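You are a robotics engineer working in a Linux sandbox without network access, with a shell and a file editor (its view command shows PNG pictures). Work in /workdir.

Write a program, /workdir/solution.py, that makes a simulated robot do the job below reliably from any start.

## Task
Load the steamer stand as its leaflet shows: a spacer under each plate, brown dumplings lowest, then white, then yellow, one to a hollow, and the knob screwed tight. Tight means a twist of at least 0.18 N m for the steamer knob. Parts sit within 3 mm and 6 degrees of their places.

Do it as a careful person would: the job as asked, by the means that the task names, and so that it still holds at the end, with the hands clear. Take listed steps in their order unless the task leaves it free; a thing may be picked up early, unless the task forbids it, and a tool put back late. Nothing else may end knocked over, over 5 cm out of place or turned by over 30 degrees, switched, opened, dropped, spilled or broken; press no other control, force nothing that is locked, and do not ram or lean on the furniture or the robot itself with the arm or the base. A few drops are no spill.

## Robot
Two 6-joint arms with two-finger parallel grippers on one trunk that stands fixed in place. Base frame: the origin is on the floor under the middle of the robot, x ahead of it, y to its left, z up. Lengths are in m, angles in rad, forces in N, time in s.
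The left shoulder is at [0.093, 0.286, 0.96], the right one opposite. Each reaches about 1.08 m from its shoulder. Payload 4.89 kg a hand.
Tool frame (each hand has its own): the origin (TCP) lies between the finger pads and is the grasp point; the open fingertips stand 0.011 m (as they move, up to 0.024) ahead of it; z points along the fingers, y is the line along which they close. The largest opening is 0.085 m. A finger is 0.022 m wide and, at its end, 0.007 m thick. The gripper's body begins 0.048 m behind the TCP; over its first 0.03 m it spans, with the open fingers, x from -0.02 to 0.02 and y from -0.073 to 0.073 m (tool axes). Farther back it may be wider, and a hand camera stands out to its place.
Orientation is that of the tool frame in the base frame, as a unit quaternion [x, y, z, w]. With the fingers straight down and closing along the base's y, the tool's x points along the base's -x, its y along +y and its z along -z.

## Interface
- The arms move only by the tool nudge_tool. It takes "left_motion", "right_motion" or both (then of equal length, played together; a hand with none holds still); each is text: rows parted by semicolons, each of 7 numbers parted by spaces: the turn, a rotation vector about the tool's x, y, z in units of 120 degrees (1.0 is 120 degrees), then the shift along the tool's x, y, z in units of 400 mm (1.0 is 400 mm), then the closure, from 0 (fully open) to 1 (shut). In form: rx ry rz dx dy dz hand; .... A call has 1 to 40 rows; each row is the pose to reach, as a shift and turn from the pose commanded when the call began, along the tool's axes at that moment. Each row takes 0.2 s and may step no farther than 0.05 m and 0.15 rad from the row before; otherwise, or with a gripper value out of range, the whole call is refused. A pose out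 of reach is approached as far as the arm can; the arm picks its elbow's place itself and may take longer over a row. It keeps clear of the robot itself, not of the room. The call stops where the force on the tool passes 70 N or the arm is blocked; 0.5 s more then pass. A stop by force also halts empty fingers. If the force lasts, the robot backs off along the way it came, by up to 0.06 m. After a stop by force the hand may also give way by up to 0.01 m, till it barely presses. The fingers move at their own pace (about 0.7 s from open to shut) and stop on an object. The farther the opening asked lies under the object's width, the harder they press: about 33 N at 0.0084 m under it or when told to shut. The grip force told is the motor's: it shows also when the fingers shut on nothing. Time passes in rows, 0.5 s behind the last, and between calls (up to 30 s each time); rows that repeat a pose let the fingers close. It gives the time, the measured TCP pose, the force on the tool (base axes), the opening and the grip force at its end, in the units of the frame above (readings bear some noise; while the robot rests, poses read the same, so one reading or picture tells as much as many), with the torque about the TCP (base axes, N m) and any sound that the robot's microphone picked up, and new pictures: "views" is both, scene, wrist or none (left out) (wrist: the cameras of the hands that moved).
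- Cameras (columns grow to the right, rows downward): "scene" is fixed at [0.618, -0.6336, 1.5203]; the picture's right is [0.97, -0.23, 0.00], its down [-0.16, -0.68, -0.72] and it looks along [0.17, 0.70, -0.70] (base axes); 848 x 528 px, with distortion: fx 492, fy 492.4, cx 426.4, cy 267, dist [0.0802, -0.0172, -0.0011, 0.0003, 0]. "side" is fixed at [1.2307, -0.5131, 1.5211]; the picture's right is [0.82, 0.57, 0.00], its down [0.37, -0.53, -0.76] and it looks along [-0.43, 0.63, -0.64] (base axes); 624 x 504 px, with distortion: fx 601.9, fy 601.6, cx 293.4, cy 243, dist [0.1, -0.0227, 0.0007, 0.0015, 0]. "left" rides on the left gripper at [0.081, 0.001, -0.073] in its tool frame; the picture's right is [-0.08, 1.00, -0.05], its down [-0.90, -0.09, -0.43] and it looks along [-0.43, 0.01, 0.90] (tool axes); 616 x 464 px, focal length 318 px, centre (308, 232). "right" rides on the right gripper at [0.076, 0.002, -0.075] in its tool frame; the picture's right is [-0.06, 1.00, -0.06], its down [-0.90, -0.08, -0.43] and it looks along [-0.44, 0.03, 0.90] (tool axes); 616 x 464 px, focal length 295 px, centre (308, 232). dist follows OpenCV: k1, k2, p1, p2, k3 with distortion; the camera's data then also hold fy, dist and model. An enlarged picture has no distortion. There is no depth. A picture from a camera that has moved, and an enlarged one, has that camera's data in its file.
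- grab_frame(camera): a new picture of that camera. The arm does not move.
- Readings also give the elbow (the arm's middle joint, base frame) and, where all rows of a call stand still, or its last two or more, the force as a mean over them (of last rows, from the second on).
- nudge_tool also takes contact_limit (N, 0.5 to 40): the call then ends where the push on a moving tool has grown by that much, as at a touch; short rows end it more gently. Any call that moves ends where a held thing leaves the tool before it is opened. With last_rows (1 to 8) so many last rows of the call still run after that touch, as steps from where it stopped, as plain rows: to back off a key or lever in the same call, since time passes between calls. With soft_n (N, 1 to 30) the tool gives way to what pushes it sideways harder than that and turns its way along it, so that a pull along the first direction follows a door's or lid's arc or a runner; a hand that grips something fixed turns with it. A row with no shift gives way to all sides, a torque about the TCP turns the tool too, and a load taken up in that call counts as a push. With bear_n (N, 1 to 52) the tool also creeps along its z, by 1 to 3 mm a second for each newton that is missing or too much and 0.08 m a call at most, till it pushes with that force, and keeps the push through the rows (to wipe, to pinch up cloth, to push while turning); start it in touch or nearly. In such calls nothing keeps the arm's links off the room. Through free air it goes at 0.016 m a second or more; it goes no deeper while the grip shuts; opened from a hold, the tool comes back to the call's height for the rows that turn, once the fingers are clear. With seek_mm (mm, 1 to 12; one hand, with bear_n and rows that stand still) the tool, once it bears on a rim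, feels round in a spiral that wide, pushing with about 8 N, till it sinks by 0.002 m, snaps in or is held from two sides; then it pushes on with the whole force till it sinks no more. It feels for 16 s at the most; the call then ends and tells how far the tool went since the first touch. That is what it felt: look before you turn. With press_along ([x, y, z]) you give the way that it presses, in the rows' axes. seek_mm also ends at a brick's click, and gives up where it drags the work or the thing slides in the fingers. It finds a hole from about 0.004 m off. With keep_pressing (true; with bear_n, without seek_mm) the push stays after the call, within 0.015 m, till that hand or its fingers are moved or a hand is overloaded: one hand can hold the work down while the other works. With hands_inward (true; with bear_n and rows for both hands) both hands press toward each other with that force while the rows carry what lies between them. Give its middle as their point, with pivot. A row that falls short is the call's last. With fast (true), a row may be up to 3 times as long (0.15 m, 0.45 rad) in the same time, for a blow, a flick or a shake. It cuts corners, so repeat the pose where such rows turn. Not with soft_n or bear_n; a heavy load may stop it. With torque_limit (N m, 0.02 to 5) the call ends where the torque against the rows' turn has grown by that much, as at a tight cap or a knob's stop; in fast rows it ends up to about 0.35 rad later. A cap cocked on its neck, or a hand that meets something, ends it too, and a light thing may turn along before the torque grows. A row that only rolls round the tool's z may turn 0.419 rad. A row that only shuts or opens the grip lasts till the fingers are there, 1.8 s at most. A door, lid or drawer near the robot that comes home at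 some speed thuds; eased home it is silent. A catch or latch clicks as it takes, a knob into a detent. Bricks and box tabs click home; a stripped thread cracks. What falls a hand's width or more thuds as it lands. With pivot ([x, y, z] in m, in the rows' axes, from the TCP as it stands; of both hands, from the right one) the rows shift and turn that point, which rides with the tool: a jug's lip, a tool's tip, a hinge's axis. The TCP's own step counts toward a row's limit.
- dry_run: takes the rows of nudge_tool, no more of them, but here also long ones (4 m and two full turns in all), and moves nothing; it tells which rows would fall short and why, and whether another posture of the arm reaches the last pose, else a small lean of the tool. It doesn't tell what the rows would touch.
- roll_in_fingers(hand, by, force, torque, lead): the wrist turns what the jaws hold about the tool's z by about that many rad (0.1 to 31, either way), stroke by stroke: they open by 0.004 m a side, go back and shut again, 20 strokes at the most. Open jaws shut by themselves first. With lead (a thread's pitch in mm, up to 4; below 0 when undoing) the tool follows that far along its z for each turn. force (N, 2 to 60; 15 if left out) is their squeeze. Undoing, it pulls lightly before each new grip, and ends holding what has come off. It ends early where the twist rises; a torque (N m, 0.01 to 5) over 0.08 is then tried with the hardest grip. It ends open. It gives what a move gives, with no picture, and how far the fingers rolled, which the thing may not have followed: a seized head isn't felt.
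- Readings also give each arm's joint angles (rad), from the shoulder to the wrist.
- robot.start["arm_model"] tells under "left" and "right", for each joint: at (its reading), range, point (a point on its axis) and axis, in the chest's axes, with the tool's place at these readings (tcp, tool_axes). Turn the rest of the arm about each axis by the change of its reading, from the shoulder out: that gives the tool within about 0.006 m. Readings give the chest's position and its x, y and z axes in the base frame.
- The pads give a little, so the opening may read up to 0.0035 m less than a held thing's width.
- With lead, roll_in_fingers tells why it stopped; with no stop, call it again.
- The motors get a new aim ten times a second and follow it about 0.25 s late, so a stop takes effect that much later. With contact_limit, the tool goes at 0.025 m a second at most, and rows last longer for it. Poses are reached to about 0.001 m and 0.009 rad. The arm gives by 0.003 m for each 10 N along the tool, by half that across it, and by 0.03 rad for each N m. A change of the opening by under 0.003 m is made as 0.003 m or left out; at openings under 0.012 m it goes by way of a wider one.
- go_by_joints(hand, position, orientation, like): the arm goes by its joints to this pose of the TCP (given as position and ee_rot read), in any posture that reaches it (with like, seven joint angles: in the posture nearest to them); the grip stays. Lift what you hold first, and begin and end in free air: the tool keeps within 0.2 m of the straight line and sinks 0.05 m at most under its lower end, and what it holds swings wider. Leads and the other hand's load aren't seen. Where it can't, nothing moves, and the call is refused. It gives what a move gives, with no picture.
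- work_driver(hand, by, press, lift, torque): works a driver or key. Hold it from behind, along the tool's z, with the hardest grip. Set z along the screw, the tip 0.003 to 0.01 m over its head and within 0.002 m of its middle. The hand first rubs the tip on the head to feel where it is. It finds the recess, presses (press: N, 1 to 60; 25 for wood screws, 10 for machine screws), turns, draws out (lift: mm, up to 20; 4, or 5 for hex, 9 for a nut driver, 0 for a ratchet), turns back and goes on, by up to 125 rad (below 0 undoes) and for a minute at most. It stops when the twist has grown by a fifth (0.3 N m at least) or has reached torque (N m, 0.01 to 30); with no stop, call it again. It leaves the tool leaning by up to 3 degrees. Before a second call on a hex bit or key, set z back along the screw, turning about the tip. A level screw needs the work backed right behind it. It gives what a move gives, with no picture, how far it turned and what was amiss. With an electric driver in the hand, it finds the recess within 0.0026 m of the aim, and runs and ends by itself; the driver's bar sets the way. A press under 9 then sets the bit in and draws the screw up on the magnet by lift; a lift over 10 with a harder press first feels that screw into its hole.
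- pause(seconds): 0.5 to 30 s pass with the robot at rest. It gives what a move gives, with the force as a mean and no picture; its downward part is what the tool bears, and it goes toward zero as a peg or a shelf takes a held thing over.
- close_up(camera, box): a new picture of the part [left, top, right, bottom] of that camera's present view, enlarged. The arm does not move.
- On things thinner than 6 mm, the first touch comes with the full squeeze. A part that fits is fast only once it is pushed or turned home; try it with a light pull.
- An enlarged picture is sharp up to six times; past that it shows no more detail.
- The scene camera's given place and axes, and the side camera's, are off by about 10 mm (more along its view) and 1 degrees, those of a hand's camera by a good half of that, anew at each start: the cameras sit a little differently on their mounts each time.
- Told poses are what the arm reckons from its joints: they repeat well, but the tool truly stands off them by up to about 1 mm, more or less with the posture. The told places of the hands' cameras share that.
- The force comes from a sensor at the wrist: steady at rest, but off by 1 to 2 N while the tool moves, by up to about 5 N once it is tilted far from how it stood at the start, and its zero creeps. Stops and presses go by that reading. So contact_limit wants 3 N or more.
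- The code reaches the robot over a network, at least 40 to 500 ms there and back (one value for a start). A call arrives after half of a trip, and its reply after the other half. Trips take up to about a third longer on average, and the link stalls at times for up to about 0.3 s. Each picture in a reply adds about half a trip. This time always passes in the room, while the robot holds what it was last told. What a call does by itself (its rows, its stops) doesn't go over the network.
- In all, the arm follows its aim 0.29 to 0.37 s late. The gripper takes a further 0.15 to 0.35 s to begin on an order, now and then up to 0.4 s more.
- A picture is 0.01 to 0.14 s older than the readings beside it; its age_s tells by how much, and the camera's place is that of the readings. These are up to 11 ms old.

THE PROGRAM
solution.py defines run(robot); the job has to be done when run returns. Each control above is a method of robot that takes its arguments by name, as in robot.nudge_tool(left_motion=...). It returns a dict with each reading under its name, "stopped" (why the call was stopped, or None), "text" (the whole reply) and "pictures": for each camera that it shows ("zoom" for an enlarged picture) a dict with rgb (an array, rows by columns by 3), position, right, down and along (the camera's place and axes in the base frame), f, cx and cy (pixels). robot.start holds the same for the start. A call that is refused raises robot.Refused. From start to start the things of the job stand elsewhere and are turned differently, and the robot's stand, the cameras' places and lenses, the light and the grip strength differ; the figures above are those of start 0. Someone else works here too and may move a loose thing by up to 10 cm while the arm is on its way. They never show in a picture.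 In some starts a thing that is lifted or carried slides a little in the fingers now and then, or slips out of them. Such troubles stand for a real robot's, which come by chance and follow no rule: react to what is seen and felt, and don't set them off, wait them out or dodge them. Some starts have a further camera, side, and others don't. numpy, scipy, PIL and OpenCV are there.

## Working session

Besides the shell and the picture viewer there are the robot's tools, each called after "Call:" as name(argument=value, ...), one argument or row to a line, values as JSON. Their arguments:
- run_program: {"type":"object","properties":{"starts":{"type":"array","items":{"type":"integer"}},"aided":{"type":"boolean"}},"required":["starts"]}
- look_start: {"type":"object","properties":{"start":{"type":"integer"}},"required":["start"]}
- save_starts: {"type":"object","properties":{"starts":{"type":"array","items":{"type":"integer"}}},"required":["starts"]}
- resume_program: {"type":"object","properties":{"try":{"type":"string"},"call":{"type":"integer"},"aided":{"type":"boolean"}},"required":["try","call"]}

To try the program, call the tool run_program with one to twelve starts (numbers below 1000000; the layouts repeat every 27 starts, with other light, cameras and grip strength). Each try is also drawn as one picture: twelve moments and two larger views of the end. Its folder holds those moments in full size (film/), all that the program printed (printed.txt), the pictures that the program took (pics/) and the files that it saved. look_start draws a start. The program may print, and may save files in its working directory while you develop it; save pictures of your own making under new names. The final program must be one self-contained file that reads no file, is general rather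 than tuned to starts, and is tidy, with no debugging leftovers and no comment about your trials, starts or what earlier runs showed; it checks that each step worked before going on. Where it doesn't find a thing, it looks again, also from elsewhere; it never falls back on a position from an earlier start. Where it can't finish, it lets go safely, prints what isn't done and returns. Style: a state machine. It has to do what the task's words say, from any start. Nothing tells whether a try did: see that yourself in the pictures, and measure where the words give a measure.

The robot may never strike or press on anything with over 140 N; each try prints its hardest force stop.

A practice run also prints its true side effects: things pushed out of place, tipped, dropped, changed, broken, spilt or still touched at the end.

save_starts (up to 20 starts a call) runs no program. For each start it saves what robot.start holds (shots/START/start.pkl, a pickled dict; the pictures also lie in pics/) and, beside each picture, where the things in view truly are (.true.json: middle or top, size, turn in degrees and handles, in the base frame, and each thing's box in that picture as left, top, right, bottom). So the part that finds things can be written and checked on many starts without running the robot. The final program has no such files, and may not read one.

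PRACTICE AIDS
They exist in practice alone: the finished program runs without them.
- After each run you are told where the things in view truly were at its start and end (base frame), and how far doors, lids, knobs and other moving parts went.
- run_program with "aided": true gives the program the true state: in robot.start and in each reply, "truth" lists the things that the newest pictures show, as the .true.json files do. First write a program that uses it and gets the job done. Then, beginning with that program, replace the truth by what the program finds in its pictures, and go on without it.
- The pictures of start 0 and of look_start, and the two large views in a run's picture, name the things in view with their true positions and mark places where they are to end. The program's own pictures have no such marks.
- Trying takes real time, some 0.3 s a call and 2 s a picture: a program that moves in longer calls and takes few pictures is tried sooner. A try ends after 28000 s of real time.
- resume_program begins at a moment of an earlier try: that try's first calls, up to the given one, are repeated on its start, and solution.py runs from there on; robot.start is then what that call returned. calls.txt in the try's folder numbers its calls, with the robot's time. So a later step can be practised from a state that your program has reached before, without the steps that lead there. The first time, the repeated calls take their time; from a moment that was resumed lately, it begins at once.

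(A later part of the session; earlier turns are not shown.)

```bash
cd /workdir/dev; ls; wc -l src/*.py; ls /workdir; ls /workdir/runs 2>/dev/null | tail -12
```

```text
build.sh
cache
cal006.pkl
cal006j.pkl
cal1.py
cal2.py
cal3.py
common.py
e1.py
e2.py
e3.py
e4.py
e5.py
e6.py
ed.py
fin.py
final_v1.py
final_v2.py
geo.py
hook.py
hook2.py
lg.py
lib0.py
p1.py
p2.py
p3.py
p4.py
p5.py
p6.py
p7.py
show.py
sm.py
sq.py
sq2.py
src
src_bak1
src_bak2
src_bak3
src_bak4
src_bak5
src_bak6
src_bak7
t1.py
t10.py
t11.py
t12.py
t13.py
t14.py
t15.py
t16.py
t17.py
t18.py
t19.py
t2.py
t20.py
t21.py
t22.py
t23.py
t24.py
t25.py
t26.py
t27.py
t28.py
t29.py
t3.py
t30.py
t31.py
t32.py
t33.py
t34.py
t35.py
t36.py
t37.py
t38.py
t39.py
t4.py
t40.py
t41.py
t42.py
t43.py
t44.py
t45.py
t46.py
t47.py
t48.py
t49.py
t5.py
t50.py
t51.py
t52.py
t53.py
t54.py
t55.py
t56.py
t57.py
t58.py
t59.py
t6.py
t60.py
t61.py
t62.py
t63.py
t64.py
t64h.py
t65.py
t66.py
t67.py
t68.py
t7.py
t8.py
t9.py
tape.py
tp.py
tr.py
x1.py
x2.py
x3.py
x4.py
x5.py
x6.py
x7.py
x8.py
x9.py
xs.py
   436 src/10_arm.py
   190 src/15_shapes.py
   161 src/20_cal.py
   210 src/30_fit.py
   371 src/40_over.py
   326 src/50_plan.py
   501 src/60_job.py
  2195 total
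__pycache__
dev
pics
runs
shots
solution.py
start0
048_start107
049_start102
050_start81
050_start82
050_start83
050_start84
051_start60
051_start61
052_start61
052_start85
052_start86
052_start87
```

```bash
cd /workdir/dev; cat src/60_job.py
```

```text
# ---------------------------------------------------------------- the job

class State(enum.Enum):
    CALIBRATE = enum.auto()
    SURVEY = enum.auto()
    PLAN = enum.auto()
    PEER = enum.auto()
    EXAMINE = enum.auto()
    APPROACH = enum.auto()
    GRASP = enum.auto()
    SLIDE = enum.auto()
    LIFT = enum.auto()
    CARRY = enum.auto()
    THREAD = enum.auto()
    LOWER = enum.auto()
    ALIGN = enum.auto()
    SCREW = enum.auto()
    TIGHTEN = enum.auto()
    RELEASE = enum.auto()
    INSPECT = enum.auto()
    RECOVER = enum.auto()
    PUT_BACK = enum.auto()
    WITHDRAW = enum.auto()
    DONE = enum.auto()


# Views of the left hand, mirrored for the right one: x, y, height over the table, yaw and lean in degrees.
OVERVIEW = [(0.7, 0.5, 0.33, 0, -10), (0.87, 0.5, 0.32, 0, 0), (0.87, 0.16, 0.32, 0, 0), (0.7, 0.17, 0.33, 0, -10)]
SIDE_VIEWS = [(0.62, 0.45, 0.28, 30, 20), (0.88, 0.45, 0.34, 90, -10), (0.75, 0.33, 0.3, 140, 0),
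              (0.8, 0.25, 0.28, -25, 36), (0.7, 0.2, 0.3, -65, 5), (0.88, 0.25, 0.34, -110, -10)]
SQUEEZES = {BROWN: 2.4 * MM, WHITE: 3 * MM, YELLOW: 2.3 * MM}
FEELERS = [np.zeros(3), *2 * MM * heading(np.array([0, 120, 240]) * DEG)]
THREAD_PITCH_MM = 1.25
SEATING_NM, TIGHT_NM, TWIST_LIMIT_NM = 0.08, 0.22, 0.29
MOST_SETBACKS_A_STEP, MOST_PLANS_A_STEP, MOST_SLIDES_A_STEP = 5, 50, 3


class Job:
    """The state machine. Each state's method does its step, checks it and returns the next state."""

    def __init__(self, robot):
        self.body = Body(robot)
        self.bench = self.planner = self.errand = self.hold = self.target = None
        self.stand_spot, self.pictures, self.examined, self.peered = np.zeros(3), [], {}, False
        self.progress = self.setbacks = self.plans = self.slides = 0

    def run(self):
        state = State.CALIBRATE
        while state is not State.DONE:
            try:
                state = getattr(self, state.name.lower())()
            except Exception as setback:
                print(f"{state.name.lower()}: {setback}")
                self.setbacks += 1
                state = (State.DONE if state is State.WITHDRAW else
                         State.WITHDRAW if self.setbacks > 2 * MOST_SETBACKS_A_STEP else State.RECOVER)
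        undone = self.bench.still_to_load() if self.bench and self.bench.stack else LOADING_ORDER
        print(f"Not done: the knob is not tight; still to load: {', '.join(shape.name for shape in undone)}."
              if undone else "Done: the stand is loaded and the knob is tight.")

    # ------------------------------------------------------------ moving and looking

    def look_from(self, views, table):
        pictures = []
        for arm in self.body.arms:
            arm.opening = FULL_GAP
        for x, y, height, yaw, lean in views:
            self.body.move({arm: [Pose((x, arm.side * y, table + height), attitude(arm.side * yaw * DEG, lean * DEG))]
                            for arm in self.body.arms}, settle=2)
            pictures += [arm.picture() for arm in self.body.arms]
        return pictures

    def travel(self, arm, goal):
        """Takes the hand to the goal by a clear route. A held thing is looked at when it seems to be gone."""
        carries = self.hold and arm is self.errand.arm
        for _ in range(4):
            route = (self.planner.route(arm, goal, self.errand.thing.at_pose(self.hold), [self.errand.thing])
                     if carries else self.planner.route(arm, goal))
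            stopped = arm.move(*route, settle=1)
            if not (carries and stopped and "left the tool" in stopped):
                break
            self.measure_hold()
        if stopped or norm(arm.pose().at - arm.within_reach(goal).at) > 8 * MM:
            raise Setback(f"the {arm.name} arm did not arrive")

    def settle_at(self, arm, pose):
        """Takes the hand the last bit of the way."""
        miss = arm.pose().inverse() @ pose
        if (norm(miss.at) > 0.9 * MM or miss.tilt > 0.5 * DEG) and arm.move(pose, step=0.01, settle=1):
            raise Setback(f"the {arm.name} arm was stopped")

    def keep_watch(self, arm):
        """Takes the arm out of the way, with its camera on the stand."""
        at = np.array([0.52, arm.side * 0.5, self.bench.table + 0.34])
        sight = self.bench.stand.middle - at
        pose = Pose(at, attitude(bearing(sight), angle_between(unit(sight), -UP) - 30 * DEG))
        if norm(arm.pose().at - at) > 0.02 or angle_between(arm.pose().axis, pose.axis) > 10 * DEG:
            self.travel(arm, pose)

    def stand_back(self):
        for arm in self.body.arms:
            self.keep_watch(arm)

    def both_views(self, point, radius):
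        return [arm.close_up(point, radius) for arm in self.body.arms]

    def look_round(self, thing, spot, radius):
        """Close-ups of a spot of the thing from several sides."""
        arm, pictures = min(self.body.arms, key=lambda arm: norm(spot - arm.base)), []
        self.keep_watch(self.body.other(arm))
        arm.opening = FULL_GAP
        for pose in self.planner.viewpoints(arm, thing, spot):
            self.travel(arm, pose)
            pictures.append(arm.close_up(spot, radius))
        return pictures

    def follow(self, seen):
        """Takes over where the errand's thing was seen, and moves the pick along; returns by how much."""
        errand = self.errand
        shift = seen.middle - errand.thing.middle
        errand.thing.pose, errand.pick = seen.pose, errand.pick.shifted(shift)
        return norm(shift)

    def entry(self):
        """Where the hand comes down for its pick."""
        return self.errand.pick.shifted(self.planner.way_out(self.errand.pick, self.errand.thing))

    def close_in(self, *waypoints):
        """Feels its way toward the errand's thing, and sees that it is still there; returns that picture."""
        arm, thing = self.errand.arm, self.errand.thing
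        arm.move(*waypoints, step=5 * MM, contact_limit=4)
        if norm(arm.pose().at - waypoints[-1].at) > 6 * MM:
            raise Setback(f"the hand met something on its way to the {thing.shape.name}")
        picture = arm.close_up(thing.middle, thing.extent + 0.01)
        fit = Fit([thing], [picture], freedoms(slide=1.5 * MM), self.bench.things(without=[thing]))
        hidden = self.bench.is_hidden(thing, picture.pose.at)
        if fit.quality < thing.shape.clear - (0.13 if thing.shape.soft else 0.05) and not hidden:
            raise Setback(f"the {thing.shape.name} is no longer before the hand")
        return picture

    def feels_hold(self):
        """Whether the fingers feel the errand's thing. A light hold shows in some readings only."""
        arm = self.errand.arm
        for _ in range(4):
            if arm.squeeze() > LEAST_SQUEEZE_N:
                return arm.gap() > 4 * MM
            arm.move()
        return False

    def measure_hold(self):
        """Sees how the thing sits in the fingers."""
        arm, thing, others = self.errand.arm, self.errand.thing, self.bench.things(without=[self.errand.thing])
        felt, tool = self.feels_hold(), arm.pose()
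        thing.pose, pads = tool @ self.hold, np.roll(tool.axes, 1, 1)
        pictures = self.both_views(thing.middle, thing.extent + 12 * MM)
        firm = freedoms(0.8 * MM, 0.8 * MM, 0.3 * DEG, 0.5 * DEG, thing.shape.soft * 0.02, axes=pads)
        loose = np.r_[freedoms(7 * MM, 0.8 * MM, 0.3 * DEG, 8 * DEG, thing.shape.soft * 0.02, axes=pads),
                      freedoms(spin=(thing.shape is PLATE) * 14 * DEG, axes=thing.pose.axes)]
        fit, slid = (Fit([thing], pictures, rows, others) for rows in (firm, loose))
        shift = norm(slid.thing.middle - thing.middle)
        if fit.quality < min(0.75, slid.quality - 0.08) and shift < (16 if felt else 5) * MM:
            fit = slid
        if not felt and not (thing.shape.soft and fit.quality > 0.5):
            self.hold = None
            raise Setback(f"the {thing.shape.name} is not in the fingers")
        if fit.quality < SEEN:
            raise Setback(f"the {thing.shape.name} is not seen in the fingers")
        if fit is slid or not thing.shape.soft:
            thing.pose, self.hold = fit.thing.pose, tool.inverse() @ fit.thing.pose

    def let_go(self):
        """Opens and rises. A dumpling is first eased, so that it sinks straight down between the fingers."""
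        arm, thing = self.errand.arm, self.errand.thing
        if self.hold:
            opening = max(thing.width, arm.gap()) + 2 * FINGER_PLAY
            for _ in range(2 * thing.shape.soft):
                arm.move(opening=arm.gap() + JAW_STEP, settle=1)
            arm.set_opening(opening)
        self.hold = None
        arm.move(arm.aim().shifted(HOVER * UP), step=0.02, settle=1)

    def check_stand(self, newest=()):
        """Makes sure of where the stand is."""
        stand = self.bench.stand
        if not self.bench.follow_stand(self.both_views(stand.middle, stand.extent + 0.01), newest):
            self.bench.find_stand(Overview([arm.picture() for arm in self.body.arms], self.bench.table))

    # ------------------------------------------------------------ states

    def calibrate(self):
        """Calibrates the hand cameras on the table, and finds all things in the same pictures."""
        for arm in self.body.arms:
            arm.learn_noise()
        guess = self.body.left.base[2] - 0.2
        pictures = self.look_from([(0.68, y, 0.34, 0, -10) for y in (0.28, 0.48)], guess)
        table = np.mean([table_height_by_parallax(*pictures[k::2], guess) for k in (0, 1)])
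        pictures += self.look_from(SIDE_VIEWS + OVERVIEW[:0:-1], table)
        table, misfit = calibrate(self.body.arms, pictures, table)
        if misfit > 1.6 * MM:
            raise Setback("the pictures of the table do not agree")
        self.bench = Bench(table)
        self.planner = Planner(self.body, self.bench)
        overview = Overview(pictures, table)
        self.bench.find_stand(overview)
        dumplings = overview.rough_dumplings(self.bench.scale)
        for arm in self.body.arms:
            arm.table_colour = overview.table_colour(arm)
            arm.tones = overview.tones_seen(arm, dumplings)
            arm.learn_close_up_cast()
        self.bench.survey(overview)
        return State.PLAN

    def survey(self):
        """Finds everything anew. What has moved is to be examined."""
        bench, self.peered = self.bench, False
        sure = [thing for thing in bench.loose if thing not in bench.doubtful and not thing.lies]
        self.stand_back()
        overview = Overview(self.look_from(OVERVIEW + SIDE_VIEWS[::-1], bench.table), bench.table)
        bench.find_stand(overview)
        self.stand_back()
        spot = bench.crown.pose.at + 0.04 * UP
        bench.recount(self.both_views(spot, 0.1) + overview.nearest_pictures(spot, []))
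        bench.survey(overview)
        bench.doubtful |= {thing for thing in bench.loose if not bench.is_on_rod(thing)
                           and all(norm(thing.middle - other.middle) > 3 * MM for other in sure)}
        return State.PLAN

    def plan(self):
        """Chooses the next errand."""
        bench = self.bench
        if len(bench.stack) > self.progress:
            self.progress, self.setbacks, self.plans, self.slides, bench.blanks = len(bench.stack), 0, 0, 0, []
        self.plans += 1
        if not bench.still_to_load() or self.plans > MOST_PLANS_A_STEP:
            return State.WITHDRAW
        if bench.doubtful:
            return State.EXAMINE
        if not self.peered and bench.crown.shape is PLATE and max(map(bench.missing, LOADING_ORDER)) > 0:
            return State.PEER
        if len(bench.stack) == 1 and norm(bench.stand.middle - self.stand_spot) > 0.02:
            self.errand = self.planner.stand_errand()
            if self.errand:
                return State.APPROACH
            self.stand_spot = bench.stand.middle
        self.errand = self.slides < MOST_SLIDES_A_STEP and self.planner.sliding_errand() or self.planner.next_errand()
        if self.errand.slides:
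            self.slides += 1
            bench.stack.remove(self.errand.thing)
            bench.loose.append(self.errand.thing)
        return State.APPROACH

    def peer(self):
        """Looks under the plates for what is missing."""
        bench, self.peered = self.bench, True
        pictures = self.look_round(bench.stand, bench.stand.pose.at + 0.02 * UP, bench.crown.radius + 0.02)
        for shape in (*DUMPLINGS, SPACER, KNOB):
            if bench.missing(shape) > 0:
                bench.find_sheltered(pictures, shape)
        return State.PLAN

    def examine(self):
        """Looks closely at a doubtful thing, to see whether it is there and how it lies."""
        bench, thing = self.bench, self.bench.doubtful.pop()
        pictures = self.look_round(thing, thing.middle, thing.extent + 0.02)
        bench.loose.remove(thing)
        if bench.is_on_stand(thing):
            bench.take_stock(pictures)
        quality, seen = bench.scrutinise(thing, pictures)
        if quality > max(CLEARLY_SEEN, thing.shape.clear - 0.04) and bench.vacant(seen.middle):
            bench.loose.append(seen)
            self.examined[seen] = quality
        else:
            bench.blanks.append(thing.middle)
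        alike = [other for other in bench.loose if other.shape is thing.shape and other not in bench.doubtful]
        if len(alike) > bench.still_to_load().count(thing.shape):
            bench.loose.remove(min(alike, key=lambda other: self.examined.get(other, 1)))
        return State.PLAN

    def approach(self):
        """Takes the hand over the thing, and makes sure that it is still there."""
        arm, thing = self.errand.arm, self.errand.thing
        self.keep_watch(self.body.other(arm))
        self.travel(arm, self.entry().shifted(HOVER * UP))
        arm.set_opening(thing.width + 2 * FINGER_PLAY)
        self.pictures = [arm.close_up(thing.middle, thing.extent + 0.013)]
        if self.bench.is_hidden(thing, self.pictures[0].pose.at):
            return State.GRASP
        quality, seen = self.bench.identify(thing, self.pictures, MM if self.errand.slides else 8 * MM)
        if quality < SEEN:
            raise Setback(f"the {thing.shape.name} is not where it was")
        trusted = self.errand.slides or self.bench.is_on_rod(thing) or thing in self.examined
        if quality < thing.shape.clear + 0.08 and not trusted:
            self.bench.doubtful.add(thing)
            return State.PLAN
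        return State.PLAN if self.follow(seen) > 3 * MM else State.GRASP

    def grasp(self):
        """Grips the thing. The hand looks once more before its fingertips pass the thing's top."""
        arm, thing = self.errand.arm, self.errand.thing
        self.close_in(self.entry().shifted(min(thing.height, 0.03) * UP))
        self.pictures.append(self.close_in(self.entry(), self.errand.pick))
        self.follow(Fit([thing], self.pictures, freedoms(slide=1.5 * MM), self.bench.things(without=[thing])).thing)
        self.settle_at(arm, self.errand.pick)
        if thing.shape is KNOB and self.bench.is_on_rod(thing):
            return State.SCREW
        hold = arm.pose().inverse() @ thing.pose
        sides = thing.at_pose(hold).span(np.array([0, 1, 0]))
        self.hold = hold.shifted((0, -(sides.mean() if thing.lies else hold.at[1]), 0))
        if thing.shape.soft:
            arm.pinch(np.ptp(sides) * thing.width / (2 * thing.radius) - SQUEEZES[thing.shape])
        else:
            arm.move(opening=0, settle=1)
        return State.SLIDE if self.errand.slides else State.LIFT

    def slide(self):
        """Shifts the dumpling to the middle of its hollow."""
        arm, thing = self.errand.arm, self.errand.thing
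        self.target = Pose(self.errand.seats[0], thing.pose.axes)
        shift = level(self.target.at - (arm.pose() @ self.hold).at)
        arm.move(arm.aim().shifted(shift + MM * UP), step=MM, settle=1, contact_limit=4)
        return State.RELEASE

    def lift(self):
        """Lifts the thing a little, and sees that it came along."""
        self.errand.pick = entry = self.entry()
        for _ in range(3):
            if not self.errand.arm.move(entry, entry.shifted(0.025 * UP), step=7 * MM, settle=1):
                break
        self.measure_hold()
        return State.CARRY

    def carry(self):
        """Brings the thing over its place, and sees again how it is held and where the stand is."""
        arm, thing = self.errand.arm, self.errand.thing
        for _ in range(4):
            _, self.target = self.planner.placing(self.errand, self.hold)
            if not self.target:
                break
            self.travel(arm, self.planner.set_down(self.errand, self.hold, self.target)[1])
            self.measure_hold()
            if self.errand.loads:
                self.check_stand()
                self.errand.seats = self.bench.seats()
                self.target.at = min(self.errand.seats, key=lambda seat: norm(seat - self.target.at))
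            above = self.planner.set_down(self.errand, self.hold, self.target)[1]
            if norm(above.at - arm.pose().at) < 4 * MM and angle_between(above.axis, arm.pose().axis) < 3 * DEG:
                self.settle_at(arm, above)
                return State.THREAD if self.errand.loads and not thing.shape.soft else State.LOWER
        raise Setback(f"the {thing.shape.name} cannot be brought over its place")

    def thread(self):
        """Gets the thing's hole on to the rod."""
        arm, thing = self.errand.arm, self.errand.thing
        _, above = self.planner.set_down(self.errand, self.hold, self.target)

        def is_on():
            return (arm.pose() @ self.hold).at[2] < self.bench.stand.top[2] - 5 * MM

        for feeler in FEELERS:
            below = above.shifted(feeler - 0.02 * UP)
            arm.move(above.shifted(feeler), below, step=2 * MM, contact_limit=6)
            if not is_on() and self.feels_hold():
                arm.move(below, step=2 * MM, contact_limit=6)
            if not is_on() and self.feels_hold():
                arm.seek_down()
            if not self.feels_hold():
                self.hold = None
                raise Setback(f"the {thing.shape.name} left the fingers")
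            if is_on():
                return State.SCREW if thing.shape is KNOB else State.LOWER
            arm.move(arm.aim().at_height(above.at[2]), step=5 * MM)
        raise Setback(f"the {thing.shape.name} does not go on the rod")

    def lower(self):
        """Lowers the thing to its place."""
        arm, thing = self.errand.arm, self.errand.thing
        goal, _ = self.planner.set_down(self.errand, self.hold, self.target)
        height, on_rod = goal.at[2], self.errand.loads and not thing.shape.soft
        for _ in range(6):
            before = arm.pose().at[2]
            stopped = before > height and arm.move(arm.aim().at_height(height) if on_rod else goal,
                                                   step=5 * MM, contact_limit=12 if on_rod else 4)
            if arm.pose().at[2] < height + 3 * MM:
                return State.ALIGN if on_rod and thing.shape is self.bench.crown.shape else State.RELEASE
            if not on_rod and "left the tool" not in (stopped or ""):
                break
            if on_rod and arm.pose().at[2] > before - 2 * MM:
                arm.seek_down()
        raise Setback(f"the {thing.shape.name} does not go down to its place")

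    def align(self):
        """Turns the plate about the rod, if the hand can, till its hollows are over those of the one below."""
        bench, arm, plate = self.bench, self.errand.arm, self.errand.thing
        others = bench.things(without=[plate])
        for _ in range(3):
            plate.pose = self.target
            fit = Fit([plate], self.both_views(plate.middle, plate.extent + 0.01),
                      freedoms(2 * MM, MM, 1.5 * DEG, 9 * DEG), others, plate.spins(90 * DEG, 15 * DEG))
            spin = bearing(fit.thing.pose.axes[:, 0])
            skew = wrap(bearing(bench.crown.pose.axes[:, 0]) - spin, 90 * DEG)
            goal = arm.aim().turned(turn(skew * UP), plate.pose.at)
            strain = self.planner.strain(arm, goal, plate, others)
            if fit.quality < PLATE.clear or abs(skew) < 2 * DEG or strain == np.inf:
                break
            arm.move(goal, settle=1, contact_limit=8)
            self.target = Pose(self.target.at, turn((spin + skew) * UP))
        return State.RELEASE

    def screw(self):
        """Runs the knob down to its seat. Where it binds higher up, it is turned back and run down anew."""
        arm, knob, self.hold = self.errand.arm, self.errand.thing, None
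        for _ in range(3):
            if not any(arm.roll(by=31, lead=THREAD_PITCH_MM, torque=SEATING_NM) for _ in range(5)):
                break
            seen = self.bench.knob_on_rod(self.both_views(self.bench.stand.top, knob.extent + 0.02))
            if not seen:
                break
            if seen.pose.at[2] < self.bench.seats()[0][2] + SEAT_TOLERANCE:
                return State.TIGHTEN
            arm.roll(by=-3, lead=-THREAD_PITCH_MM)
        raise Setback("the knob does not run down to its seat")

    def tighten(self):
        """Twists the knob till it has twice borne the torque, pushing down so that the stand does not turn along."""
        arm, borne = self.errand.arm, 0
        start, opening = Pose(arm.pose().at, attitude(arm.azimuth(arm.pose()))), arm.opening
        for push in np.array([4, 4, 5, 6, 7, 8]) * MM:
            arm.move(start, settle=1)
            zero, pushing = arm.reading("ft_torque")[2], start.shifted(-push * UP)
            arm.move(opening=0, settle=1)
            twist = [pushing.turned(turn(-angle * UP), pushing.at) for angle in np.arange(0, 1, 0.04)]
            stopped = arm.move(pushing, *twist, torque_limit=TWIST_LIMIT_NM)
            borne += "torque grew" in (stopped or "") or arm.reading("ft_torque")[2] - zero > TIGHT_NM
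            arm.set_opening(opening)
            if borne == 2:
                self.target = Pose(self.bench.seats()[0])
                return State.RELEASE
        raise Setback("the knob does not come tight")

    def release(self):
        """Lets go and takes the hand clear."""
        self.let_go()
        self.errand.thing.pose = self.target
        return State.INSPECT

    def inspect(self):
        """Sees that the thing is where it was put."""
        bench, thing, count = self.bench, self.errand.thing, len(self.bench.stack)
        if thing is bench.stand:
            self.check_stand()
        elif self.errand.loads:
            bench.loose.remove(thing)
            if not thing.shape.soft:
                self.check_stand([thing])
            pictures = self.both_views(thing.middle, thing.extent + 0.02)
            knob = bench.knob_on_rod(pictures)
            if knob:
                bench.stack.append(knob)
            bench.take_stock(pictures, [thing])
            if len(bench.stack) == count:
                raise Setback(f"the {thing.shape.name} is not seen in its place")
        elif thing in self.examined:
            bench.doubtful.add(thing)
        return State.PLAN

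    def recover(self):
        """Frees the hand after a setback, so that the table can be looked over again."""
        if self.hold:
            return State.PUT_BACK
        if self.errand:
            entry, errand, self.errand = self.entry(), self.errand, None
            self.planner.failed.append(errand.pick)
            errand.arm.set_opening(max(errand.thing.width + 2 * FINGER_PLAY, errand.arm.gap()))
            if norm(errand.arm.pose().at - errand.pick.at) < norm(entry.at - errand.pick.at):
                errand.arm.move(entry, step=7 * MM)
            self.keep_watch(errand.arm)
        if self.setbacks > MOST_SETBACKS_A_STEP:
            return State.WITHDRAW
        return State.SURVEY if self.bench and self.bench.stack else State.CALIBRATE

    def put_back(self):
        """Sets the held thing down where it was taken."""
        arm, pick = self.errand.arm, self.errand.pick
        with contextlib.suppress(Setback):
            self.travel(arm, pick.shifted(HOVER / 2 * UP))
        if self.hold:
            arm.move(arm.aim().at_height(pick.at[2]), step=5 * MM, contact_limit=4)
        self.let_go()
        return State.RECOVER

    def withdraw(self):
        """Takes both hands clear of the work."""
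        if self.bench and self.bench.stack:
            self.stand_back()
        return State.DONE


def run(robot):
    Job(robot).run()
```

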